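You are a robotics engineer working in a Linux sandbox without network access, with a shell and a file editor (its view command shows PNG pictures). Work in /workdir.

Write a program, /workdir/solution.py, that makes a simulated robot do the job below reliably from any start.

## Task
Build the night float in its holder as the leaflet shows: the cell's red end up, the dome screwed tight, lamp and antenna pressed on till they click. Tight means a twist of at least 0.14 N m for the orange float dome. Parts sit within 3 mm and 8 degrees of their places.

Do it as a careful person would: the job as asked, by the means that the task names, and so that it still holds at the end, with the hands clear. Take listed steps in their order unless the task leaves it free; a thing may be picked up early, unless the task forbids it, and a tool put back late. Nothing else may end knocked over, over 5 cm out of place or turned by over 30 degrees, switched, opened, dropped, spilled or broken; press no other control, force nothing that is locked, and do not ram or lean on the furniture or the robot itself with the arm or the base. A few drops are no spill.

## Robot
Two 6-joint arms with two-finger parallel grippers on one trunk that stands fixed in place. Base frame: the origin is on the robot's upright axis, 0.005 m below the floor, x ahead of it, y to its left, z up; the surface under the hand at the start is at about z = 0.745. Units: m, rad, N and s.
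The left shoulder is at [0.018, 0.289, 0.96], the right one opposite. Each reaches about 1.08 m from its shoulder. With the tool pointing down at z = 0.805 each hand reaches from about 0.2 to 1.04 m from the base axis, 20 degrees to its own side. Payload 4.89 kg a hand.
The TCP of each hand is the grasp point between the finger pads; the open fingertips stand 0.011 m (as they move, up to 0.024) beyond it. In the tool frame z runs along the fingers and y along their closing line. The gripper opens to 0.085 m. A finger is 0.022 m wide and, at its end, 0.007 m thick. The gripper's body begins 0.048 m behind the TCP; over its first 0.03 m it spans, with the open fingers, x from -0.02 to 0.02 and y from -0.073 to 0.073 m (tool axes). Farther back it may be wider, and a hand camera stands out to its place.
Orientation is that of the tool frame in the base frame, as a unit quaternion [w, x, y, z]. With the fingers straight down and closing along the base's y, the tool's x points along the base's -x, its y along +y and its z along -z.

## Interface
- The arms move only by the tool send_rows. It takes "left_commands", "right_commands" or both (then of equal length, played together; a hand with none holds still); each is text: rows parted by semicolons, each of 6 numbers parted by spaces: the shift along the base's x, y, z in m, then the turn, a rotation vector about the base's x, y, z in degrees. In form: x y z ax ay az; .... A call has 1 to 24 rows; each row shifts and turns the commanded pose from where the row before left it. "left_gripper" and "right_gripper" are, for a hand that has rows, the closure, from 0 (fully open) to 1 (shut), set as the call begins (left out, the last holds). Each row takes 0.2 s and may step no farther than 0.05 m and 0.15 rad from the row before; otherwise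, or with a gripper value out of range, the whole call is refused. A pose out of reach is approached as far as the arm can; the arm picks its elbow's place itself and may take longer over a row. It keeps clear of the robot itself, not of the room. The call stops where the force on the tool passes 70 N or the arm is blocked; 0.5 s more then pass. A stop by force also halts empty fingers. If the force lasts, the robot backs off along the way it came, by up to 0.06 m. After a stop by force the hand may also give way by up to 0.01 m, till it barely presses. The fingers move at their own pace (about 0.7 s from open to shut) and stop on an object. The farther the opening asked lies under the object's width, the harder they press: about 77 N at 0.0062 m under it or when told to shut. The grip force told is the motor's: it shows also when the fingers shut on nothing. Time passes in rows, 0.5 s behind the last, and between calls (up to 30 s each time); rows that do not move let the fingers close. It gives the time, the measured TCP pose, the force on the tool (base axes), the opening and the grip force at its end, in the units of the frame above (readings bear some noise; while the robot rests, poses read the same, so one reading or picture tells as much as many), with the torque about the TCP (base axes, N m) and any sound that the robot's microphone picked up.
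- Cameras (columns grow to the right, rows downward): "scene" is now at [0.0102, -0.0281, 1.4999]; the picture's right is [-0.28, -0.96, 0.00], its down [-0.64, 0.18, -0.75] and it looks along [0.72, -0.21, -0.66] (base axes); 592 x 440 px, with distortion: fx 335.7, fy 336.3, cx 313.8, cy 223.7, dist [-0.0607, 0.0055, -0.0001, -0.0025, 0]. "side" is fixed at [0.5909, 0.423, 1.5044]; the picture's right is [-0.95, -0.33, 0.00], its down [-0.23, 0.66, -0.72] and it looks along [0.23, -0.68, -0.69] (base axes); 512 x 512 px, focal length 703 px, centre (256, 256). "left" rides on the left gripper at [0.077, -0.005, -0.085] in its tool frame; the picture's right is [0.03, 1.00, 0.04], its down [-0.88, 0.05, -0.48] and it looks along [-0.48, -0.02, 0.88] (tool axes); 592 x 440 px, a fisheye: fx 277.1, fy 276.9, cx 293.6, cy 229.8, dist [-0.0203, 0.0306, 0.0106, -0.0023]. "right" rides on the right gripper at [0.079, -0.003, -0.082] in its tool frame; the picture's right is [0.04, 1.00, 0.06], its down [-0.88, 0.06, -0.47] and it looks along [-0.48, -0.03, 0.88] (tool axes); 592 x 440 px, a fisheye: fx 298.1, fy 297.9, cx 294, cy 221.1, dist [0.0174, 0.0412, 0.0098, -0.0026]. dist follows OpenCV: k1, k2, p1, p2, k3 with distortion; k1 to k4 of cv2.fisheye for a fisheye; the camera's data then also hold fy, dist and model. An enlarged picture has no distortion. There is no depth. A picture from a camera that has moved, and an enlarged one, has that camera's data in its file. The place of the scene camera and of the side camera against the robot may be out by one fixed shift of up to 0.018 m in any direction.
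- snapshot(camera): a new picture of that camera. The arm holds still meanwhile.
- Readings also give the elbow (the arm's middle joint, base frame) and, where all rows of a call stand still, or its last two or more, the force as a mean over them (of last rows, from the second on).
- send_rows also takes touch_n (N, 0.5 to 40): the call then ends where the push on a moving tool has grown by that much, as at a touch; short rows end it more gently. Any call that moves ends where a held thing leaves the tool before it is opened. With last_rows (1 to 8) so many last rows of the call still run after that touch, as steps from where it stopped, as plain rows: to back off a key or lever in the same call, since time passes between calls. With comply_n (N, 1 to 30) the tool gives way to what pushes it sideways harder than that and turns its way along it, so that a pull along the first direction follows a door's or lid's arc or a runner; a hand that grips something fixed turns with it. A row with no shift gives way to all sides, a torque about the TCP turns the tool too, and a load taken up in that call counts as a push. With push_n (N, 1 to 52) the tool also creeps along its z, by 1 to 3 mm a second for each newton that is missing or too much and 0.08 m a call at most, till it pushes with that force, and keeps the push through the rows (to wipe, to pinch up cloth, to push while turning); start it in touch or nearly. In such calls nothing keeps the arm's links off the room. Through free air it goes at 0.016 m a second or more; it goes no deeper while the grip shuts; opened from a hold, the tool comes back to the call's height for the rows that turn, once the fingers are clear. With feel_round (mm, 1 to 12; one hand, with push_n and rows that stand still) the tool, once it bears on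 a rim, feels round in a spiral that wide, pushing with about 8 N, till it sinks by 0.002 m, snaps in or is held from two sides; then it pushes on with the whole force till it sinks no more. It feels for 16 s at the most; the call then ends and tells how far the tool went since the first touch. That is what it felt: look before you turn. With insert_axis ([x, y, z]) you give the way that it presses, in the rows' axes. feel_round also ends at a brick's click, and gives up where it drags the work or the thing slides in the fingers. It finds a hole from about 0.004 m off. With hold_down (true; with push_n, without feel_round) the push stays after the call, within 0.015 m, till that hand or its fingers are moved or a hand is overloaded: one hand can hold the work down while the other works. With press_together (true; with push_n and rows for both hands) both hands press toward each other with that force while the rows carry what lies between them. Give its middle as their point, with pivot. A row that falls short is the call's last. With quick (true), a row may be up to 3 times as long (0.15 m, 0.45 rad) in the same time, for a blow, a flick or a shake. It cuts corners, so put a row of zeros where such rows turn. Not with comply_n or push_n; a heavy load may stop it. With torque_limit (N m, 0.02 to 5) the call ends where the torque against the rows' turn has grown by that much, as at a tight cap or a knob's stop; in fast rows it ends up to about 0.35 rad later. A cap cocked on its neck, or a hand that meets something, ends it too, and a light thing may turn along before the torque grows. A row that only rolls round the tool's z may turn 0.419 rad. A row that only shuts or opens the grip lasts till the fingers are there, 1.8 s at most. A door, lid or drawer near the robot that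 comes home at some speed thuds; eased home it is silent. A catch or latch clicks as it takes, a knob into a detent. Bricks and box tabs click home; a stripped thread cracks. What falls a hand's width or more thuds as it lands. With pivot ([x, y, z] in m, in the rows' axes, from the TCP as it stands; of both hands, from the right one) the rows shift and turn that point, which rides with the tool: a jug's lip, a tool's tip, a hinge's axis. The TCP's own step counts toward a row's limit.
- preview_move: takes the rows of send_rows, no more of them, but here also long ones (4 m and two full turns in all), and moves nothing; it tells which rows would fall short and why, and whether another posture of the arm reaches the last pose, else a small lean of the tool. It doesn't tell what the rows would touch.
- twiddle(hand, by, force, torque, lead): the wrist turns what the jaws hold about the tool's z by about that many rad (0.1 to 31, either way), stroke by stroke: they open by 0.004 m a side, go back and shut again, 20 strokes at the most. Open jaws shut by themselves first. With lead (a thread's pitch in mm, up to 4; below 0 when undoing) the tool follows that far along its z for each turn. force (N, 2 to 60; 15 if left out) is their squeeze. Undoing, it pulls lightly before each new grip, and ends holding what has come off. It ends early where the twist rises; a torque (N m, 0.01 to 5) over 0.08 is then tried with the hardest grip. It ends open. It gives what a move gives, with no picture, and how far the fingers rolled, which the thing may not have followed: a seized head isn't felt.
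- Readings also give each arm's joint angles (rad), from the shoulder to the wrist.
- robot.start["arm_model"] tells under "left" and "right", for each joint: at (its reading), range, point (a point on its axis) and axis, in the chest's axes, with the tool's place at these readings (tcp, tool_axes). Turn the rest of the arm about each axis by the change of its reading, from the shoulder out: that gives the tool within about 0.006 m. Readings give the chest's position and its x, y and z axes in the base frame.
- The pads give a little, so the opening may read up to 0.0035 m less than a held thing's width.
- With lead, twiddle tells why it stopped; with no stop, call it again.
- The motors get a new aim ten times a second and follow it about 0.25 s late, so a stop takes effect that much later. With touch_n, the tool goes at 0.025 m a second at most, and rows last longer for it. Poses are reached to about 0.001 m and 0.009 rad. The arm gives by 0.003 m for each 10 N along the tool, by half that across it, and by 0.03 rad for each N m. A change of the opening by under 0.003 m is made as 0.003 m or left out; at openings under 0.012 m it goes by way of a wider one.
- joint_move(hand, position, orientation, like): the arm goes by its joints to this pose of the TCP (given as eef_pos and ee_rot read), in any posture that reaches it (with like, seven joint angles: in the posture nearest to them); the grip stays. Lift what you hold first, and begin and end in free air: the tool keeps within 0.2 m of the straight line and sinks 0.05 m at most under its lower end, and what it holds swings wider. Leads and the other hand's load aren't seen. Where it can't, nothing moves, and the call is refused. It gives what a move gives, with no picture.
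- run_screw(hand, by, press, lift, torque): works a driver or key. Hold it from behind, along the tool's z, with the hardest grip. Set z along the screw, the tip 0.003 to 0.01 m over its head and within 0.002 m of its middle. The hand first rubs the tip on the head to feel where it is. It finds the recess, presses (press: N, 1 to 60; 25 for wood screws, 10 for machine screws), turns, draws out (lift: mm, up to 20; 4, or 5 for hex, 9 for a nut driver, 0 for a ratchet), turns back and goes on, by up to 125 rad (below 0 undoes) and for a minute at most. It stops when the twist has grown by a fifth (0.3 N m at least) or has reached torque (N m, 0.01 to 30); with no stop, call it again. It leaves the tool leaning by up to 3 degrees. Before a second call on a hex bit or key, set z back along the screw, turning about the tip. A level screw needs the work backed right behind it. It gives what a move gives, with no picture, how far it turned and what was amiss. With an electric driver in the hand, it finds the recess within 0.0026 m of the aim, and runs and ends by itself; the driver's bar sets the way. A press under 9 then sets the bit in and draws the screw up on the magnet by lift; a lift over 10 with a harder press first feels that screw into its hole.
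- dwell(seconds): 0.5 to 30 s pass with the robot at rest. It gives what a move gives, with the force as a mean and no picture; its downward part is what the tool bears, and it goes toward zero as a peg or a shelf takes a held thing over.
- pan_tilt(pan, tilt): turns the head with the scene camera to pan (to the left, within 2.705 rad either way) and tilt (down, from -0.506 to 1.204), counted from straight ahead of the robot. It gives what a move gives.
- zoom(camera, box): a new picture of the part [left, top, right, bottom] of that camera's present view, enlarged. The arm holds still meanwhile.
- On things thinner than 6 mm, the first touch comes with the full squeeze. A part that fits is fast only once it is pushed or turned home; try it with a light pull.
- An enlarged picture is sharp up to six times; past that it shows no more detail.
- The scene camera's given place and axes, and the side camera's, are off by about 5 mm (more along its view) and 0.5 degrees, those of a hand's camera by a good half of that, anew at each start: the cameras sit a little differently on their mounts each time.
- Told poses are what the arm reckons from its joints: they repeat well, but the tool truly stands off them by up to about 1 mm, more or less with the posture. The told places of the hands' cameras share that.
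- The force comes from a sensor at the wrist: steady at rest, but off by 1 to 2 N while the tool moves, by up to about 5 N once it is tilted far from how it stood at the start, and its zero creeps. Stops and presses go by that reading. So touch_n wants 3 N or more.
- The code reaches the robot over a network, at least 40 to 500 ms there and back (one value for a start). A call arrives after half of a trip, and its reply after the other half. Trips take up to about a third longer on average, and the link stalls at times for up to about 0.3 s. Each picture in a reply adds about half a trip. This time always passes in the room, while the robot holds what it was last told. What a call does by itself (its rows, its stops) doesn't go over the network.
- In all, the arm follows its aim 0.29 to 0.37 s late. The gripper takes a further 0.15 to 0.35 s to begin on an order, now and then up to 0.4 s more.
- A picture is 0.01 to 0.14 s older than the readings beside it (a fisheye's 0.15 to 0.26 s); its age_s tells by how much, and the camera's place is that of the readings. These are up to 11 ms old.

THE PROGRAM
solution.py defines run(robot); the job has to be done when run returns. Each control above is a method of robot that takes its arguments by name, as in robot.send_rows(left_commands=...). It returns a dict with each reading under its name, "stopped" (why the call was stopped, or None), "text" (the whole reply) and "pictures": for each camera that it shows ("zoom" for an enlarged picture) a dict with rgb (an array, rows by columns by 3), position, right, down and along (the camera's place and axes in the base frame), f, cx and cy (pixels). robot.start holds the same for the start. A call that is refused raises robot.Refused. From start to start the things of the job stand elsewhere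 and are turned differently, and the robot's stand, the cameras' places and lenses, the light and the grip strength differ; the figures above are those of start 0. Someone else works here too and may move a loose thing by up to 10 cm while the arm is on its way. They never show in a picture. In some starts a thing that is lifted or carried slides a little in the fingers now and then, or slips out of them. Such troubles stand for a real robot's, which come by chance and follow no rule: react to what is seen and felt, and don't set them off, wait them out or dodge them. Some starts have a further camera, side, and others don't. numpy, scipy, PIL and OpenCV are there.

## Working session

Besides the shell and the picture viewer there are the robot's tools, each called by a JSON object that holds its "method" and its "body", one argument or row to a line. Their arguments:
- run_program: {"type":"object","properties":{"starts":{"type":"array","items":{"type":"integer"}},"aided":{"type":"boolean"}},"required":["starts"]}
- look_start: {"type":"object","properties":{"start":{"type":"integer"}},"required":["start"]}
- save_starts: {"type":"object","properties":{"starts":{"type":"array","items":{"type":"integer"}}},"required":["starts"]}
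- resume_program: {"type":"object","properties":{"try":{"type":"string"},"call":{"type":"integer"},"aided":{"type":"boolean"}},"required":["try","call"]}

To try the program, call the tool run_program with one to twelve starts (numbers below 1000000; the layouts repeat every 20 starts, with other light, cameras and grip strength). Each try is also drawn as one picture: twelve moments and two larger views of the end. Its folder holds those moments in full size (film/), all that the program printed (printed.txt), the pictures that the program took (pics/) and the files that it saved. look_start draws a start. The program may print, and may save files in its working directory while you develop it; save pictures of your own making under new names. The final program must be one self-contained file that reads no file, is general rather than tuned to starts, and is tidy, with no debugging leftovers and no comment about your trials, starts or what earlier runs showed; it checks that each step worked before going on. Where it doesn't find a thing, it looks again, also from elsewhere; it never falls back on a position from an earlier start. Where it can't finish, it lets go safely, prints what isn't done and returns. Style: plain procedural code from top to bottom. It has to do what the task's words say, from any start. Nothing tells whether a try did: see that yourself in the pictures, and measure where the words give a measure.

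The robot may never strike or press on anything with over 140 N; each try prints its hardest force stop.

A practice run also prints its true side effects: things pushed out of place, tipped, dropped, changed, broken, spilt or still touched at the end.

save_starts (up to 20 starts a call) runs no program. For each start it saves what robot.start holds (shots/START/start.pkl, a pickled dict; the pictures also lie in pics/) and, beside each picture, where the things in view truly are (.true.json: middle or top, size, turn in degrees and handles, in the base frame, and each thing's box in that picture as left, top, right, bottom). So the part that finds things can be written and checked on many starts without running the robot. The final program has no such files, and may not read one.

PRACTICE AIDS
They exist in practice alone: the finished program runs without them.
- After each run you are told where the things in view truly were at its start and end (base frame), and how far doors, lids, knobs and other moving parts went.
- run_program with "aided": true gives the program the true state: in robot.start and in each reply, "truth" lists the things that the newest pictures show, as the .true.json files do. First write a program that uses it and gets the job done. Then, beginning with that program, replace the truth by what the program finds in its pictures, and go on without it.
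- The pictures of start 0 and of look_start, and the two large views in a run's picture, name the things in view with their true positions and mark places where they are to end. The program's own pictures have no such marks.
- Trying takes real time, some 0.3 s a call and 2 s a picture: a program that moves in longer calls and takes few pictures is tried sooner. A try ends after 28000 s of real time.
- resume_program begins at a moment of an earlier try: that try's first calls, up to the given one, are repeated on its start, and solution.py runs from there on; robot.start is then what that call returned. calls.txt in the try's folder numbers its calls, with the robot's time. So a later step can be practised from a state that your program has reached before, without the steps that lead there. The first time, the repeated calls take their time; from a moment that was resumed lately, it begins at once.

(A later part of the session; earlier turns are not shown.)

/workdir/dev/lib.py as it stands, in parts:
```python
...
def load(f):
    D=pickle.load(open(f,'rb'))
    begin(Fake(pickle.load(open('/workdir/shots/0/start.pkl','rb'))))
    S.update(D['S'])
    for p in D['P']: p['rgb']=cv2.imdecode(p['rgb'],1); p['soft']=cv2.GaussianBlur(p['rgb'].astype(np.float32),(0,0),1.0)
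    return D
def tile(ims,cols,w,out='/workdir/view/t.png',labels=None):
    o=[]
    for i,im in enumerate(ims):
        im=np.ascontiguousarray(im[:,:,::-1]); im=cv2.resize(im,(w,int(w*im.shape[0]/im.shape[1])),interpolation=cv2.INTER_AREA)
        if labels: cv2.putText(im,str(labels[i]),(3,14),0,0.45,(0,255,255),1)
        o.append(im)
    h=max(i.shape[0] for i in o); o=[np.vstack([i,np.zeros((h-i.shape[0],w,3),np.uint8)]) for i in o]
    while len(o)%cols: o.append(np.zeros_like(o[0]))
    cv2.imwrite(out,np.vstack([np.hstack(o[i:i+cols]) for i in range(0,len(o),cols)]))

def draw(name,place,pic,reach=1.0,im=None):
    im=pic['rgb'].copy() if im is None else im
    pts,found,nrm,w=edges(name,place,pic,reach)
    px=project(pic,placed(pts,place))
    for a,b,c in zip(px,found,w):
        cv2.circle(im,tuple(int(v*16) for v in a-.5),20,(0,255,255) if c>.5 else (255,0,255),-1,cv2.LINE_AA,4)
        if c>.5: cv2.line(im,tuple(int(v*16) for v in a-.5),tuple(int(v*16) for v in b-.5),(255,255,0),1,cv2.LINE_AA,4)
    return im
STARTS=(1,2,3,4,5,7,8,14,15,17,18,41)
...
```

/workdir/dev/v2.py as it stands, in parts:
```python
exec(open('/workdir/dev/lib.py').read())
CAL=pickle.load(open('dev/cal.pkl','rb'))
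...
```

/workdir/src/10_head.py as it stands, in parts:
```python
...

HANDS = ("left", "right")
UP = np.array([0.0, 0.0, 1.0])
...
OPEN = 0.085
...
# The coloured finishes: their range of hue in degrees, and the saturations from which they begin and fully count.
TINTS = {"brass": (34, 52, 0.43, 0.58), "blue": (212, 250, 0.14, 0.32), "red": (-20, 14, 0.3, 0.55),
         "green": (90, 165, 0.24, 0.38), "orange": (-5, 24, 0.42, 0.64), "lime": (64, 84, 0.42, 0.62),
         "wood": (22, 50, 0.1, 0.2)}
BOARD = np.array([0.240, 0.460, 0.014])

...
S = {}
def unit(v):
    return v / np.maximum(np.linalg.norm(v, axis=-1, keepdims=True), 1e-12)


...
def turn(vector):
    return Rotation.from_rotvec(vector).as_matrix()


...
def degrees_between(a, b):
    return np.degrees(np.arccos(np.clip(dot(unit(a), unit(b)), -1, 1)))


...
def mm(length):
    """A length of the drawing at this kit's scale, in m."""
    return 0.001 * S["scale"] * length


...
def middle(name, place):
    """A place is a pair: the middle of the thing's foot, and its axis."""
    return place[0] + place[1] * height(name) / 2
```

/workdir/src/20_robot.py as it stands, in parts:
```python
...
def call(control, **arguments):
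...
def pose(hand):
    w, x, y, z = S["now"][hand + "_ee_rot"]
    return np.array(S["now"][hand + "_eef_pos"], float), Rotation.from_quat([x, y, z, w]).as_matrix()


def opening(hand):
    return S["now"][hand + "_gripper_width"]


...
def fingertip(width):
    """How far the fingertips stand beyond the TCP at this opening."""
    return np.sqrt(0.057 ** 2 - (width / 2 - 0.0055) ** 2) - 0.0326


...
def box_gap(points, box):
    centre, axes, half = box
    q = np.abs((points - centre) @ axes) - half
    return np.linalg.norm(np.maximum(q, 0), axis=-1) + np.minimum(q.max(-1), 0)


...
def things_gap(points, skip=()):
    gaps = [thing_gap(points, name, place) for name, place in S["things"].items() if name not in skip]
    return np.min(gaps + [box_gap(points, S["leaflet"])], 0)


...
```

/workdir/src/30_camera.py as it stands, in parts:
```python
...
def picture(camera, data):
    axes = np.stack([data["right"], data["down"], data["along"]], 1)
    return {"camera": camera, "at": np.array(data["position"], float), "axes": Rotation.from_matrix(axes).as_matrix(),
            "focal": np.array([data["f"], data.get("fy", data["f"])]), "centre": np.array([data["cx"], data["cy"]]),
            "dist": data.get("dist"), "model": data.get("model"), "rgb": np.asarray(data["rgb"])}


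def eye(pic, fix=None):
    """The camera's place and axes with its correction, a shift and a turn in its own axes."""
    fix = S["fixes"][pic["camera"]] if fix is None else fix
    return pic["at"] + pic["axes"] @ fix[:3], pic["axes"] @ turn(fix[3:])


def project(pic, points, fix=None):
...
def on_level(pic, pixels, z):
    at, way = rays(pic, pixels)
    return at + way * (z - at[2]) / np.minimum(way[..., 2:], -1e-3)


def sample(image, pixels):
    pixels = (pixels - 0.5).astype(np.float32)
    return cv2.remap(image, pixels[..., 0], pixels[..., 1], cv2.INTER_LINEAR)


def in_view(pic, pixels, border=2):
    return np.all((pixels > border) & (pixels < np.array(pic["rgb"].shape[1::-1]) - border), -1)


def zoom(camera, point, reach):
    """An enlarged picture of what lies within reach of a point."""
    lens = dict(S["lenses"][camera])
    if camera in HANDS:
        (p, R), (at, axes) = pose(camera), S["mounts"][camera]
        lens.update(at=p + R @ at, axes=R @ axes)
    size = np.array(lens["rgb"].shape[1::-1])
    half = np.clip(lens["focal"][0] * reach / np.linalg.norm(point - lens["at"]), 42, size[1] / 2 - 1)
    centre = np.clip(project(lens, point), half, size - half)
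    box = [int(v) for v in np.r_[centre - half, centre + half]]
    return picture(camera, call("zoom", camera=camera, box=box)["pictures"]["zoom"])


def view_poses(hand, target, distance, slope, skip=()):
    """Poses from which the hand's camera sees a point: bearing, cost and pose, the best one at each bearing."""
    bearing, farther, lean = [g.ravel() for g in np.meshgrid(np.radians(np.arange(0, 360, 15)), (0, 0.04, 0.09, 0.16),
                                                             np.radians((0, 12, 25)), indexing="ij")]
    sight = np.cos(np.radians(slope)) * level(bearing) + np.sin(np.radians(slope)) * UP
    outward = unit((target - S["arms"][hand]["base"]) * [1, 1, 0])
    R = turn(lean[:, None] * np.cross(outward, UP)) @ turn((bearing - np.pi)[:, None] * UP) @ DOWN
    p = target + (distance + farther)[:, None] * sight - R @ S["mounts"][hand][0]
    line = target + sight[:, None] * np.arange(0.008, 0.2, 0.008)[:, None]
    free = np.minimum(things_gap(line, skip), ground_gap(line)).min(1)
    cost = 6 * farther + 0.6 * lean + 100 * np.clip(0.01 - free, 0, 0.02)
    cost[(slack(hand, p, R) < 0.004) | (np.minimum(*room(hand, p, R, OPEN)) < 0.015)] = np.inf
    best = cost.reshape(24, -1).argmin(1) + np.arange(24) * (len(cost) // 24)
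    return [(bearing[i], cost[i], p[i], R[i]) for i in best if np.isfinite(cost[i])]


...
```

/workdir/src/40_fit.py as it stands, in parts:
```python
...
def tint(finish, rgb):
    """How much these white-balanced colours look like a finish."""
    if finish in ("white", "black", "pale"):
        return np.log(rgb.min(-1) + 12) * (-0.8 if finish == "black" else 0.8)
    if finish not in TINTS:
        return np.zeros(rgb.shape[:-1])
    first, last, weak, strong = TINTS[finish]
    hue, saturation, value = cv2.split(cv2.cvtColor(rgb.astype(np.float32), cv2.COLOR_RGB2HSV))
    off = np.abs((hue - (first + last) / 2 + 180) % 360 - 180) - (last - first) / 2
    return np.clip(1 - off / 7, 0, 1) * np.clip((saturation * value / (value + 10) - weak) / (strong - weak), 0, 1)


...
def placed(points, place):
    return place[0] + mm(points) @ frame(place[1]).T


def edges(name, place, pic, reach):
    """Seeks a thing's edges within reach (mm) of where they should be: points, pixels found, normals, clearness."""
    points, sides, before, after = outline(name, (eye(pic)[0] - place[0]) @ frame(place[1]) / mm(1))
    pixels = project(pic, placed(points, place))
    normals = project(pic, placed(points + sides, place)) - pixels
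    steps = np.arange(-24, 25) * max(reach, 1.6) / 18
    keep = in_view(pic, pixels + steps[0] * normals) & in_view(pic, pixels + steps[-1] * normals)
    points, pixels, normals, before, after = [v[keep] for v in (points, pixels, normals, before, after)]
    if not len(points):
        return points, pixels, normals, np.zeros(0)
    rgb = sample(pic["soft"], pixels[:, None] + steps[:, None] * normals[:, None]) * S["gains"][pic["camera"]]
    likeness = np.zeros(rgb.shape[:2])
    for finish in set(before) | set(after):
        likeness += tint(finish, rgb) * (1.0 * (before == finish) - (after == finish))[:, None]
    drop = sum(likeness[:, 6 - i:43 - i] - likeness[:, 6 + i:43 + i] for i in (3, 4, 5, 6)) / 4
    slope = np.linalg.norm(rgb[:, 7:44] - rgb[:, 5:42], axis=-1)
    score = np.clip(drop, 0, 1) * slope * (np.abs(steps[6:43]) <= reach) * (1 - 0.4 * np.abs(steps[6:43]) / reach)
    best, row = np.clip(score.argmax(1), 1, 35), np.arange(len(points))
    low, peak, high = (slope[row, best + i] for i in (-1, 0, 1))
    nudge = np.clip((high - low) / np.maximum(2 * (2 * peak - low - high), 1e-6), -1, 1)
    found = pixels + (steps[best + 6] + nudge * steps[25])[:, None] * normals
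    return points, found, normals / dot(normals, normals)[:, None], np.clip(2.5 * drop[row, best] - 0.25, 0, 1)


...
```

View /workdir/view/t.png

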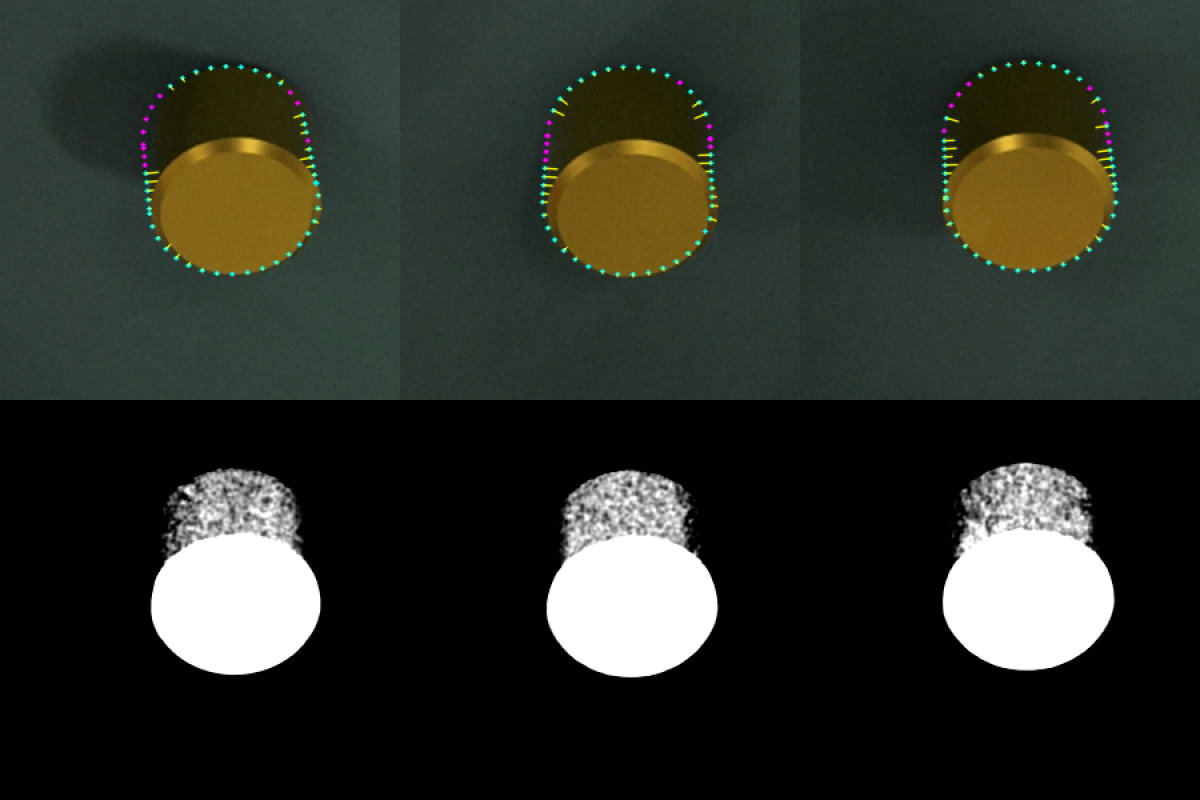

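```bash
cd /workdir && python3 - <<'E'
s=open('/workdir/src/10_head.py').read()
s=s.replace('"brass": (34, 52, 0.43, 0.58)','"brass": (34, 61, 0.43, 0.58)').replace('"lime": (64, 84, 0.42, 0.62)','"lime": (67, 90, 0.42, 0.62)')
s=s.replace('''BOARD = np''','''# How each thing is spotted: its finish, the radius of that patch and the height of its middle, in mm.
MARKS = {"ballast": ("brass", 6.5, 6), "cell": ("blue", 6.5, 9), "lamp": ("green", 12, 5), "dome": ("orange", 20, 17),
         "antenna": ("lime", 8, 25), "hull": ("bare", 21, 77)}
BOARD = np''')
open('/workdir/src/10_head.py','w').write(s)

s=open('/workdir/src/30_camera.py').read()
s=s.replace('''"rgb": np.asarray(data["rgb"])}''','''"fingers": [],
            "rgb": cv2.GaussianBlur(np.asarray(data["rgb"], np.float32), (0, 0), 1.0)}''')
s=s.replace('''    return picture(camera, call("zoom", camera=camera, box=box)["pictures"]["zoom"])
''','''    pic = picture(camera, call("zoom", camera=camera, box=box)["pictures"]["zoom"])
    pic["fingers"] = [box for hand in HANDS for box in finger_boxes(*pose(hand), opening(hand))]
    return pic
''')
s=s.replace('''def zoom(''','''def finger_boxes(p, R, width):
    return [(p + R @ [0, side * (width / 2 + 0.008), fingertip(width) - 0.03], R, np.array([0.012, 0.008, 0.0305]))
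            for side in (-1, 1)]


def sight_gap(pic, points, skip=()):
    """How well the sight lines to these points clear the fingers, the board and the things."""
    line = points[:, None] + unit(eye(pic)[0] - points)[:, None] * np.geomspace(0.002, 0.25, 40)[:, None]
    gaps = [box_gap(line, box) for box in pic["fingers"]] + [box_gap(line, S["board"]) + 0.003]
    return np.min(gaps + [things_gap(line, skip)], (0, 2))


def zoom(''')
s=s.replace('''    cost = 6 * farther + 0.6 * lean + 100 * np.clip(0.01 - free, 0, 0.02)
''','''    for box in finger_boxes(np.zeros(3), np.eye(3), OPEN):
        free = np.minimum(free, box_gap((line - p[:, None]) @ R, box).min(1))
    cost = 6 * farther + 0.6 * lean + 100 * np.clip(0.01 - free, 0, 0.02)
''')
open('/workdir/src/30_camera.py','w').write(s)

s=open('/workdir/src/40_fit.py').read()
s=s.replace('pic["soft"]','pic["rgb"]')
s=s.replace('''    points, pixels, normals, before, after = [v''','''    keep &= sight_gap(pic, placed(points, place), (name,)) > 0
    points, pixels, normals, before, after = [v''')
s=s.replace("score = np.clip(drop, 0, 1) * slope * (np.abs(steps[6:43]) <= reach) * (1 - 0.4 * np.abs(steps[6:43]) / reach)","""off = np.abs(steps[6:43]) / reach
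    score = np.clip(drop, 0, 1) * np.sqrt(slope) * (off <= 1) * (1 - 0.3 * off)""")
open('/workdir/src/40_fit.py','w').write(s)

s=open('/workdir/dev/lib.py').read()
s=s.replace("for p in D['P']: p['rgb']=cv2.imdecode(p['rgb'],1); p['soft']=cv2.GaussianBlur(p['rgb'].astype(np.float32),(0,0),1.0)","""for p in D['P']:
        p['rgb']=cv2.GaussianBlur(cv2.imdecode(p['rgb'],1).astype(np.float32),(0,0),1.0)
        if 'fingers' not in p: p['fingers']=finger_boxes(*p['pose'],0.085) if p['pose'] else []""")
s=s.replace("im=np.ascontiguousarray(im[:,:,::-1]);","im=np.ascontiguousarray(np.clip(im[:,:,::-1],0,255).astype(np.uint8));")
s=s.replace("im=pic['rgb'].copy() if im","im=pic['rgb'].astype(np.uint8) if im")
open('/workdir/dev/lib.py','w').write(s)
E
sed -i 's/    if finish not in TINTS:/    if finish == "bare":\n        return 1 - tint("wood", rgb) - tint("orange", rgb) - tint("green", rgb)\n    if finish not in TINTS:/' src/40_fit.py
cat > src/50_find.py <<'E'
# ---------------------------------------------------------------- finding things

def balance(camera, whites):
    """Sets a camera's white balance from colours that should be neutral."""
    whites = whites[whites.max(1) < 248]
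    if len(whites) > 10:
        S["gains"][camera] = np.median((whites.mean(1, keepdims=True) + 1) / (whites + 1), 0)


def set_board(foot, yaw):
    """Lays out the board round the foot of the hull, which stands at its middle."""
    axes = turn(yaw * UP)
    S.update(yaw=yaw, table=foot[2] - mm(14), board=(foot - mm(7) * UP, axes, BOARD * S["scale"] / 2))
    S["things"].update(holder=(foot, UP), peg=(foot + axes @ mm(PEG), UP))


def survey(pic):
    """Finds the board and the leaflet behind it in a wide picture. Returns whether both are there."""
    cells = np.stack(np.meshgrid(np.arange(0.2, 1.4, 0.003), np.arange(-0.9, 0.9, 0.003)), -1)

    def plan(z):
        return sample(pic["rgb"], project(pic, np.insert(cells, 2, z, -1))) * S["gains"][pic["camera"]]

    def patches(mask):
        mask = cv2.morphologyEx(mask.astype(np.uint8), cv2.MORPH_CLOSE, np.ones((3, 3)))
        mask = cv2.morphologyEx(mask, cv2.MORPH_OPEN, cv2.getStructuringElement(cv2.MORPH_ELLIPSE, (9, 9)))
        borders = cv2.findContours(mask, cv2.RETR_EXTERNAL, cv2.CHAIN_APPROX_SIMPLE)[0]
        return [cells[border[:, 0, 1], border[:, 0, 0]].astype(np.float32) for border in borders]

    def misfit(box):
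        return np.abs(np.sort(box[1]) / BOARD[:2] - 1).max()

    top = plan(S["table"] + mm(7))
    boxes = [cv2.minAreaRect(patch) for patch in patches(tint("wood", top) - tint("orange", top) > 0.5)]
    if not boxes or misfit(min(boxes, key=misfit)) > 0.3:
        return False
    centre, size, angle = min(boxes, key=misfit)
    foot = np.r_[centre, S["table"] + mm(14)]
    set_board(foot, np.radians((angle + 90 * (size[0] > size[1]) + 90) % 180 - 90))

    top, gap = plan(S["table"]), box_gap(np.insert(cells, 2, foot[2], -1), S["board"])
    paper = top.min(-1) > 1.5 * np.median(top.min(-1)[(gap > 0.02) & (gap < 0.1)])
    borders = patches(paper & (gap > 0.006) & (gap < 0.24) & (cells[..., 0] > foot[0]))
    if not borders:
        return False
    corners = cv2.approxPolyDP(cv2.convexHull(max(borders, key=cv2.contourArea)), 0.008, True)[:, 0]
    ends = min(zip(corners, np.roll(corners, 1, 0)), key=lambda pair: np.linalg.norm(sum(pair) / 2 - foot[:2]))
    along = ends[1] - ends[0]
    axes = turn(-np.arctan(along[0] / along[1]) * UP) @ turn([0, np.radians(18), 0])
    half = np.array([0.08, max(np.linalg.norm(along) / 2, 0.2) + 0.02, 0.15])
    S["leaflet"] = (np.r_[sum(ends) / 2, S["table"]] + axes @ (half * [1, 0, 1]), axes, half)
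    return True


def spots(name, pic):
    """Where a picture may show a thing, as pairs of a score and a point on the thing; the best comes first."""
    finish, wide, high = MARKS[name]
    z, (at, axes) = S["table"] + mm(14 + high), eye(pic)
    size = np.array(pic["rgb"].shape[1::-1])
    depth = (on_level(pic, size / 2, z) - at) @ axes[:, 2]
    small = np.clip(size * 5 * depth / (pic["focal"][0] * mm(wide)), 24, size).astype(int)
    r = pic["focal"][0] * mm(wide) / depth * small[0] / size[0]
    image = cv2.resize(tint(finish, pic["rgb"] * S["gains"][pic["camera"]]), small, interpolation=cv2.INTER_AREA)
    score = cv2.GaussianBlur(image, (0, 0), 0.55 * r) - cv2.GaussianBlur(image, (0, 0), 1.8 * r)
    peaks = (score > 0.1) & (score == cv2.dilate(score, np.ones((int(4 * r) | 1,) * 2)))
    grid, found = np.stack(np.meshgrid(np.arange(small[0]), np.arange(small[1])), -1) + 0.5, []
    for value, pixel in sorted(zip(score[peaks], grid[peaks]), key=lambda peak: -peak[0])[:25]:
        for _ in range(2 * (name != "hull")):
            weight = image * (np.linalg.norm(grid - pixel, axis=-1) < r * max(1.7 * high / wide, 1.5))
            pixel = np.tensordot(weight, grid, 2) / (weight.sum() + 1e-9)
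        pixel = pixel * size / small
        point = on_level(pic, pixel, z)
        if box_gap(point - mm(high) * UP, S["board"]) > 0.002:
            point = on_level(pic, pixel, z - mm(14))
        if box_gap(point, S["board"]) < 0.3 and (name == "hull" or sight_gap(pic, point[None], loose())[0] > 0.001):
            found.append((value, point))
    return found


def loose():
    return [name for name in PARTS if name not in S["fitted"]]
E
sed -i 's/^HANDS = ("left", "right")/HANDS = ("left", "right")\nPARTS = ("ballast", "cell", "lamp", "dome", "antenna")/; s/^BOARD = np.array(\[0.240, 0.460, 0.014\])/BOARD = np.array([0.240, 0.460, 0.014])\nPEG = np.array([-40.0, -175.0, 0.0])/' src/10_head.py
rm -f view/t.png; cat > dev/s1.py <<'E'
exec(open('/workdir/dev/lib.py').read())
CAL=pickle.load(open('dev/cal.pkl','rb'))
ims=[]
for n in STARTS:
    D=load(f'runs/013_start{n}/data.pkl'); T=D['T']; true=dict(S['things']); TL=S['leaflet']; TB=S['board']
    W=[p for p in D['P'] if p['tag']=='wide'][0]
    S.update(table=0.745,scale=1.0,things={})
    c=W['rgb'].reshape(-1,3); balance('scene',c[c.min(1)>np.percentile(c.min(1),80)])
    ok=survey(W)
    lf=lambda b:b[0]-b[1]@(b[2]*[1,0,1])
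    print(n,ok,'gain',S['gains']['scene'].round(2),'hull err',((S['things']['holder'][0]-true['hull'][0])*1000).round(0),'yaw err %.1f'%(np.degrees(S['yaw'])-T['hull']['yaw']-90),'leaf',((lf(S['leaflet'])-lf(TL))*1000).round(0),'%.1f'%degrees_between(S['leaflet'][1][:,1],TL[1][:,1]),S['leaflet'][2][1].round(3))
    for p in D['P']:
        if p['tag']=='hullfar': print('   far',[(round(v,2),((q-true['hull'][0])[:2]*1000).round(0)) for v,q in spots('hull',p)[:3]])
    S.update(scale=CAL[n]['scale']); S['fixes'].update({h:CAL[n]['fixes'][h] for h in HANDS}); S['gains'].update({h:CAL[n]['gains'][h] for h in HANDS})
    S['fixes']['scene'][:3]+=(true['hull'][0]-S['things']['holder'][0])@W['axes']*0
    S['table']=true['hull'][0][2]-mm(14); survey(W)
    S['fixes']['scene'][:3]+=(true['hull'][0]-S['things']['holder'][0])@W['axes']; survey(W); set_board(true['hull'][0],S['yaw']); S['things']['hull']=true['hull']
    print('   leaf',((lf(S['leaflet'])-lf(TL))*1000).round(0))
    for nm in PARTS:
        o=[]
        for p in D['P']:
            if p['tag'] in('tile','over'):
                o.append(' '.join('%.2f@%d'%(v,np.linalg.norm((q-T[nm]['centre'])[:2])*1000) for v,q in spots(nm,p)[:3]))
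        print('   ',nm,' | '.join(o))
    p=[p for p in D['P'] if p['tag']=='tile'][0]; im=p['rgb'].astype(np.uint8)
    cv2.circle(im,tuple(project(p,S['things']['peg'][0]+UP*0.004).astype(int).tolist()),8,(255,0,0))
    b=S['board']; cv2.polylines(im,[project(p,b[0]+(np.array([[1,1,1],[1,-1,1],[-1,-1,1],[-1,1,1]])*b[2])@b[1].T).astype(np.int32)],True,(0,0,255))
    b=S['leaflet']; cv2.polylines(im,[project(p,b[0]+(np.array([[-1,1,1],[-1,-1,1],[-1,-1,-1],[-1,1,-1]])*b[2])@b[1].T).astype(np.int32)],True,(0,0,255))
    ims.append(im)
tile(ims,4,480)
E
python3 dev/s1.py
```

```text
1 True gain [0.92 0.99 1.09] hull err [-7. -9.  9.] yaw err -0.7 leaf [ -7. -14.   8.] 0.4 0.224
   far [(np.float32(0.53), array([-4.,  6.])), (np.float32(0.48), array([92., -6.]))]
   far [(np.float32(0.47), array([ 79., -27.])), (np.float32(0.47), array([84., 54.])), (np.float32(0.27), array([-11.,  -4.]))]
   leaf [-2.  3. -0.]
    ballast  | 0.69@4 | 0.70@1 | 0.69@0
    cell  | 0.69@6 | 0.69@4 | 0.67@3
    lamp 0.60@8 |  |  | 0.58@0
    dome 0.70@14 |  |  | 0.65@4
    antenna 0.64@7 0.51@7 |  |  | 0.61@1
2 True gain [0.95 1.   1.06] hull err [-17. -14.  13.] yaw err -0.4 leaf [-19. -10.  13.] 0.4 0.22
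   far [(np.float32(0.61), array([-7.,  3.])), (np.float32(0.48), array([ 99., -36.]))]
   far [(np.float32(0.6), array([-4., -2.])), (np.float32(0.45), array([95.,  8.]))]
   leaf [ 2.  2. -0.]
    ballast  | 0.69@2 | 0.65@1 | 
    cell  | 0.64@8 | 0.16@4 | 
    lamp 0.60@5 |  |  | 0.57@1
    dome 0.65@13 |  | 0.65@9 | 0.65@5
    antenna 0.61@6 0.47@6 |  |  | 0.57@1
3 True gain [1.05 0.97 0.98] hull err [-1.  7.  2.] yaw err -0.3 leaf [5. 8. 2.] 0.7 0.22
   far [(np.float32(0.63), array([-4.,  8.])), (np.float32(0.58), array([129., -36.])), (np.float32(0.15), array([  17., -121.]))]
   far [(np.float32(0.55), array([-4.,  0.])), (np.float32(0.47), array([61., 89.])), (np.float32(0.34), array([ 97., -17.]))]
   leaf [ 3.  0. -0.]
    ballast 0.70@2 | 0.70@2 | 0.70@0 | 0.46@6
    cell  | 0.62@6 | 0.21@5 | 0.53@6
    lamp 0.60@4 | 0.38@10 | 0.59@2 | 0.55@1
    dome 0.70@13 |  | 0.59@27 | 0.65@6
    antenna 0.60@5 0.46@5 |  | 0.62@11 | 0.55@0
4 True gain [0.95 1.   1.06] hull err [-6. -1. -2.] yaw err 0.2 leaf [11. 28. -3.] 0.7 0.22
   far [(np.float32(0.61), array([-2.,  1.])), (np.float32(0.47), array([ 70., -85.]))]
   far [(np.float32(0.64), array([-2., -2.])), (np.float32(0.62), array([130.,  51.]))]
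   leaf [14. 26. -0.]
    ballast 0.11@361 | 0.65@1 | 0.67@1 | 
    cell 0.59@7 | 0.59@7 |  | 
    lamp 0.59@2 |  | 0.58@4 | 0.57@0
    dome 0.69@9 |  | 0.42@27 | 0.65@6
    antenna 0.61@4 0.46@4 |  | 0.69@13 | 0.65@0
5 True gain [1.01 0.98 1.01] hull err [-11.  -6.   6.] yaw err -1.1 leaf [-10.  -6.   6.] 1.0 0.22
   far [(np.float32(0.61), array([-6.,  3.])), (np.float32(0.49), array([99., -7.]))]
   far [(np.float32(0.57), array([-3., -3.])), (np.float32(0.46), array([94.,  7.])), (np.float32(0.21), array([-78.,  -3.]))]
   leaf [2. 0. 0.]
    ballast 0.62@1 | 0.70@1 | 0.69@0 | 0.64@1
    cell 0.60@7 | 0.59@7 |  | 0.19@8
    lamp 0.58@3 | 0.57@3 | 0.56@1 | 0.55@1
    dome 0.69@61 |  | 0.65@70 | 0.65@67
    antenna 0.61@6 0.45@6 |  |  | 0.60@0
7 True gain [0.91 1.02 1.09] hull err [-18.   3.  13.] yaw err 0.5 leaf [-24. 145.  13.] 2.8 0.22
   far [(np.float32(0.59), array([-2.,  7.])), (np.float32(0.47), array([100., -40.]))]
   far [(np.float32(0.58), array([-7., -6.])), (np.float32(0.4), array([92., 46.])), (np.float32(0.4), array([ 93., -18.]))]
   leaf [ -3. 143.  -0.]
    ballast  | 0.66@4 | 0.62@0 | 0.11@540
    cell  | 0.62@10 |  | 0.63@6
    lamp 0.59@4 |  |  | 0.53@0
    dome 0.69@11 0.48@365 | 0.70@15 | 0.66@7 | 0.62@2 0.50@363
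    antenna 0.69@296 0.61@4 0.46@4 |  |  | 0.64@288 0.56@0
8 True gain [1.01 0.96 1.03] hull err [-17.  -2.  14.] yaw err 0.2 leaf [-12.  31.  13.] 0.5 0.22
   far [(np.float32(0.53), array([-3., 11.])), (np.float32(0.46), array([88., -1.])), (np.float32(0.44), array([ -31., -111.]))]
   far [(np.float32(0.47), array([-10., -11.])), (np.float32(0.43), array([75., 52.])), (np.float32(0.39), array([ 74., -30.]))]
   leaf [ 4. 37. -0.]
    ballast 0.63@6 | 0.64@6 | 0.66@0 | 0.69@0
    cell 0.61@10 | 0.59@10 | 0.14@6 | 
    lamp 0.56@6 |  | 0.54@1 | 0.57@0
    dome 0.63@10 |  |  | 0.62@4
    antenna 0.61@6 0.45@6 |  | 0.67@15 | 0.58@0
14 True gain [0.98 0.97 1.05] hull err [-29.   1.  13.] yaw err -1.0 leaf [-31.   1.  13.] 0.7 0.22
   far [(np.float32(0.59), array([-6.,  9.])), (np.float32(0.55), array([91.,  2.])), (np.float32(0.13), array([-34., -97.]))]
   far [(np.float32(0.55), array([-7., -6.])), (np.float32(0.43), array([84., 57.]))]
   leaf [-1. -0. -0.]
    ballast  | 0.69@4 | 0.68@1 | 0.58@4
    cell 0.64@9 | 0.64@9 | 0.41@6 | 
    lamp 0.59@7 | 0.58@7 | 0.59@1 | 0.58@0
    dome 0.65@15 | 0.60@19 | 0.61@6 | 0.62@5
    antenna 0.62@7 0.49@7 |  | 0.67@19 | 0.58@0
15 True gain [0.98 1.02 1.  ] hull err [-21.   3.   9.] yaw err -0.0 leaf [-19.   2.   8.] 1.7 0.221
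   far [(np.float32(0.57), array([-10.,   8.])), (np.float32(0.44), array([ 77., -63.]))]
   far [(np.float32(0.57), array([-11.,  -6.])), (np.float32(0.45), array([ 79., -27.]))]
   leaf [ 2.  8. -0.]
    ballast 0.19@6 | 0.70@1 | 0.70@1 | 0.62@1
    cell  | 0.60@9 | 0.38@4 | 0.56@4
    lamp 0.59@1 | 0.59@1 | 0.58@2 | 0.56@0
    dome 0.68@11 |  |  | 0.64@6
    antenna 0.61@2 0.46@2 |  | 0.60@5 0.46@5 | 0.63@0
17 True gain [0.98 1.   1.03] hull err [ -4. -19.  14.] yaw err -1.3 leaf [ -3. -24.  13.] 0.2 0.22
   far [(np.float32(0.5), array([-7., 11.])), (np.float32(0.43), array([ 81., -44.])), (np.float32(0.29), array([  -2., -117.]))]
   far [(np.float32(0.54), array([-8., -9.])), (np.float32(0.46), array([87., 50.]))]
   leaf [ 2. -6. -0.]
    ballast 0.62@2 0.16@302 | 0.64@1 | 0.66@0 | 0.69@1
    cell 0.65@92 | 0.64@92 | 0.41@96 | 0.19@4
    lamp 0.62@5 | 0.59@5 | 0.59@5 | 0.58@1
    dome 0.70@14 |  |  | 0.65@5
    antenna 0.63@7 0.46@7 |  |  | 0.60@1
18 True gain [0.98 1.   1.02] hull err [ -8. -15.  -3.] yaw err 0.2 leaf [ -7. -13.  -3.] 0.5 0.22
   far [(np.float32(0.67), array([ 1., -4.])), (np.float32(0.46), array([106., -66.]))]
   far [(np.float32(0.63), array([-2.,  6.])), (np.float32(0.43), array([101.,  65.])), (np.float32(0.42), array([ 96., -22.]))]
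   leaf [ 0. 28. -0.]
    ballast 0.69@3 | 0.69@3 | 0.70@1 | 0.68@3
    cell  | 0.59@8 |  | 0.62@5
    lamp 0.59@5 |  | 0.39@15 | 0.56@1
    dome 0.68@11 | 0.62@11 | 0.69@5 | 0.66@3
    antenna 0.62@4 0.49@4 |  |  | 0.61@1
41 True gain [0.97 0.99 1.04] hull err [-25.   5.   9.] yaw err 0.2 leaf [-19.  36.   8.] 1.0 0.22
   far [(np.float32(0.52), array([-8., 10.])), (np.float32(0.48), array([87., -5.]))]
   far [(np.float32(0.49), array([-6., -9.])), (np.float32(0.45), array([84., 49.]))]
   leaf [10. 31. -0.]
    ballast 0.68@4 | 0.68@3 | 0.69@1 | 0.69@1
    cell  |  |  | 0.54@7
    lamp 0.56@5 |  |  | 0.51@0
    dome 0.69@9 |  |  | 0.61@5
    antenna 0.62@3 0.48@3 |  |  | 0.57@0
```

View /workdir/view/t.png

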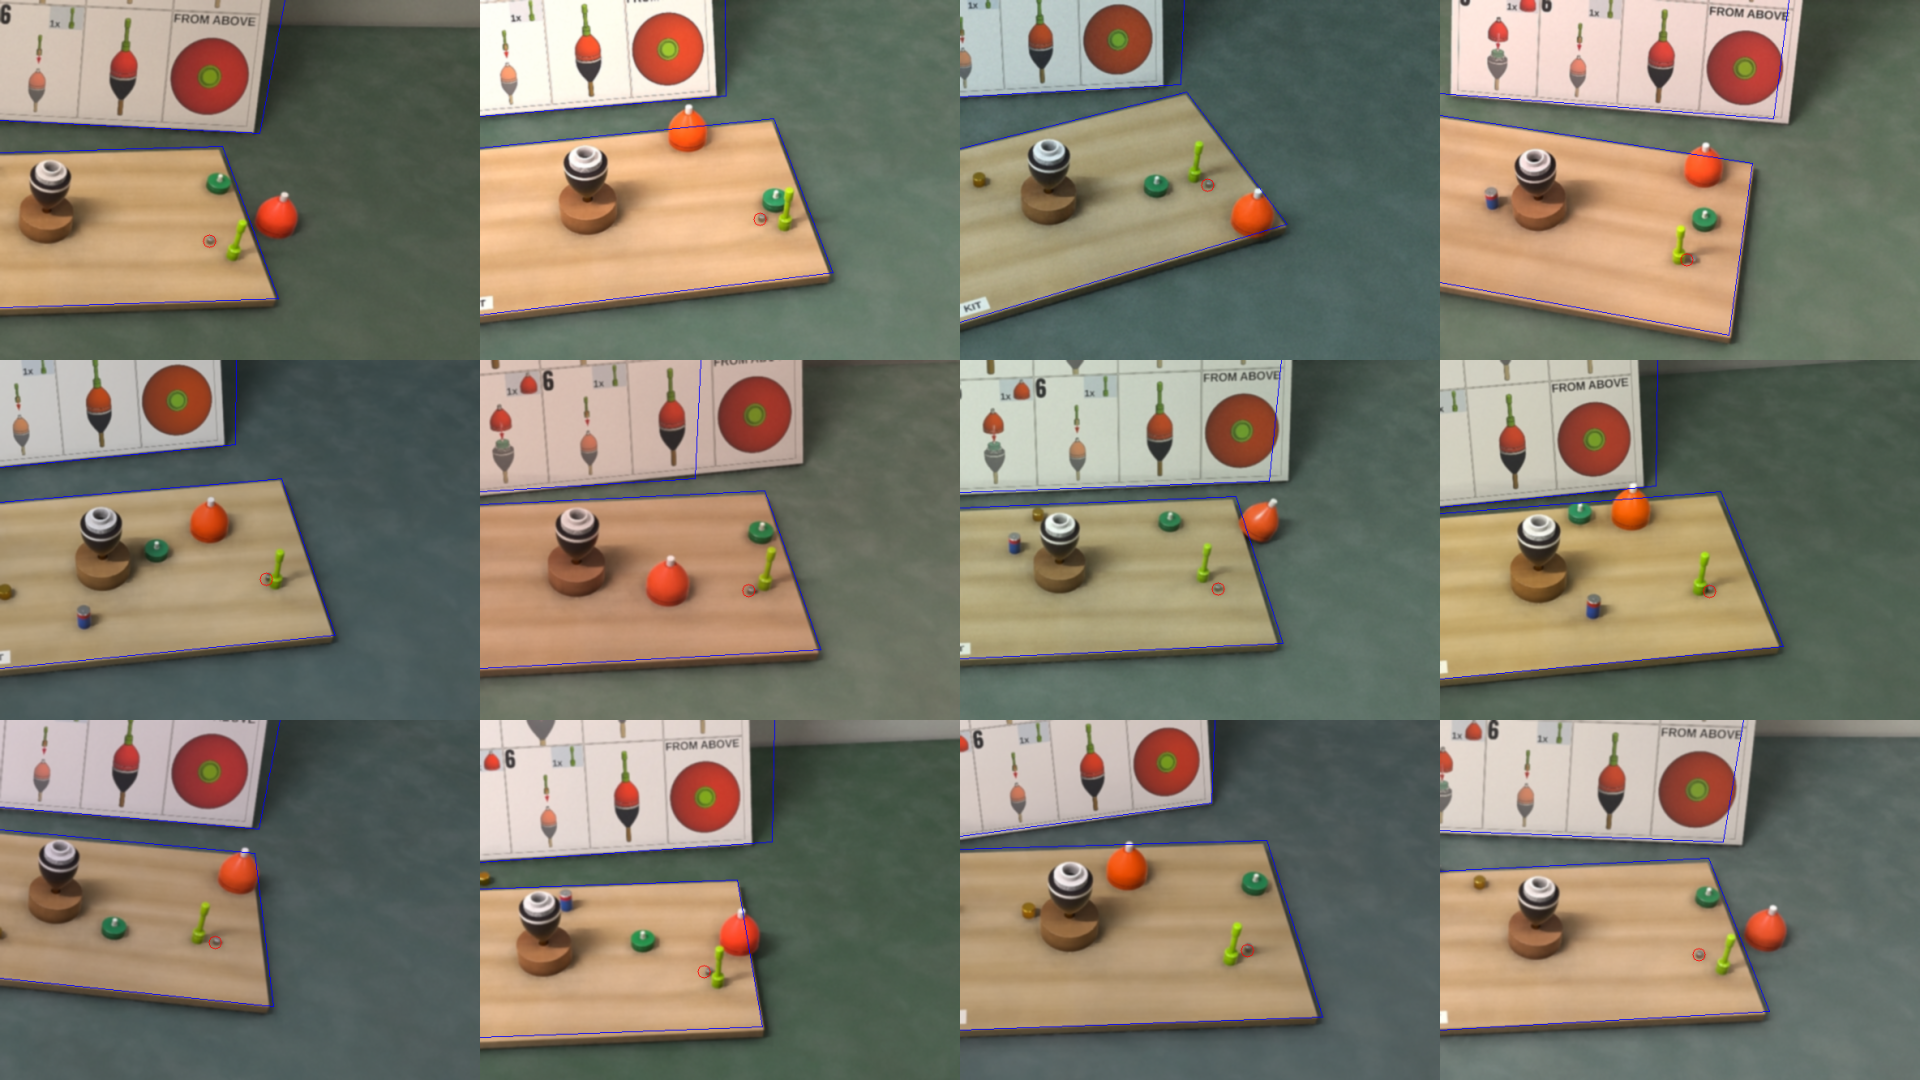

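```bash
cd /workdir && rm -f view/t.png; cat > dev/v2.py <<'E'
exec(open('/workdir/dev/lib.py').read())
ims=[]
for n in (7,4,8,18,2,41):
    D=load(f'runs/013_start{n}/data.pkl')
    W=[p for p in D['P'] if p['tag']=='wide'][0]
    c=W['rgb'].reshape(-1,3); balance('scene',c[c.min(1)>np.percentile(c.min(1),80)]); survey(W)
    cells = np.stack(np.meshgrid(np.arange(0.5, 1.3, 0.003), np.arange(-0.6, 0.5, 0.003)), -1)
    top=sample(W["rgb"], project(W, np.insert(cells, 2, S['table'], -1))) * S["gains"]['scene']
    gap=box_gap(np.insert(cells, 2, S['table']+.014, -1), S["board"])
    v=top.min(-1)/np.median(top.min(-1)[(gap > 0.02) & (gap < 0.1)])
    im=np.stack([(v>1.5)*255,(v>1.3)*160,(v>1.8)*255],-1)*(gap<.24)[...,None]+(gap>=.24)[...,None]*top
    ims.append(im)
tile(ims,6,300)
E
python3 dev/v2.py
```

```text
(no output)
```

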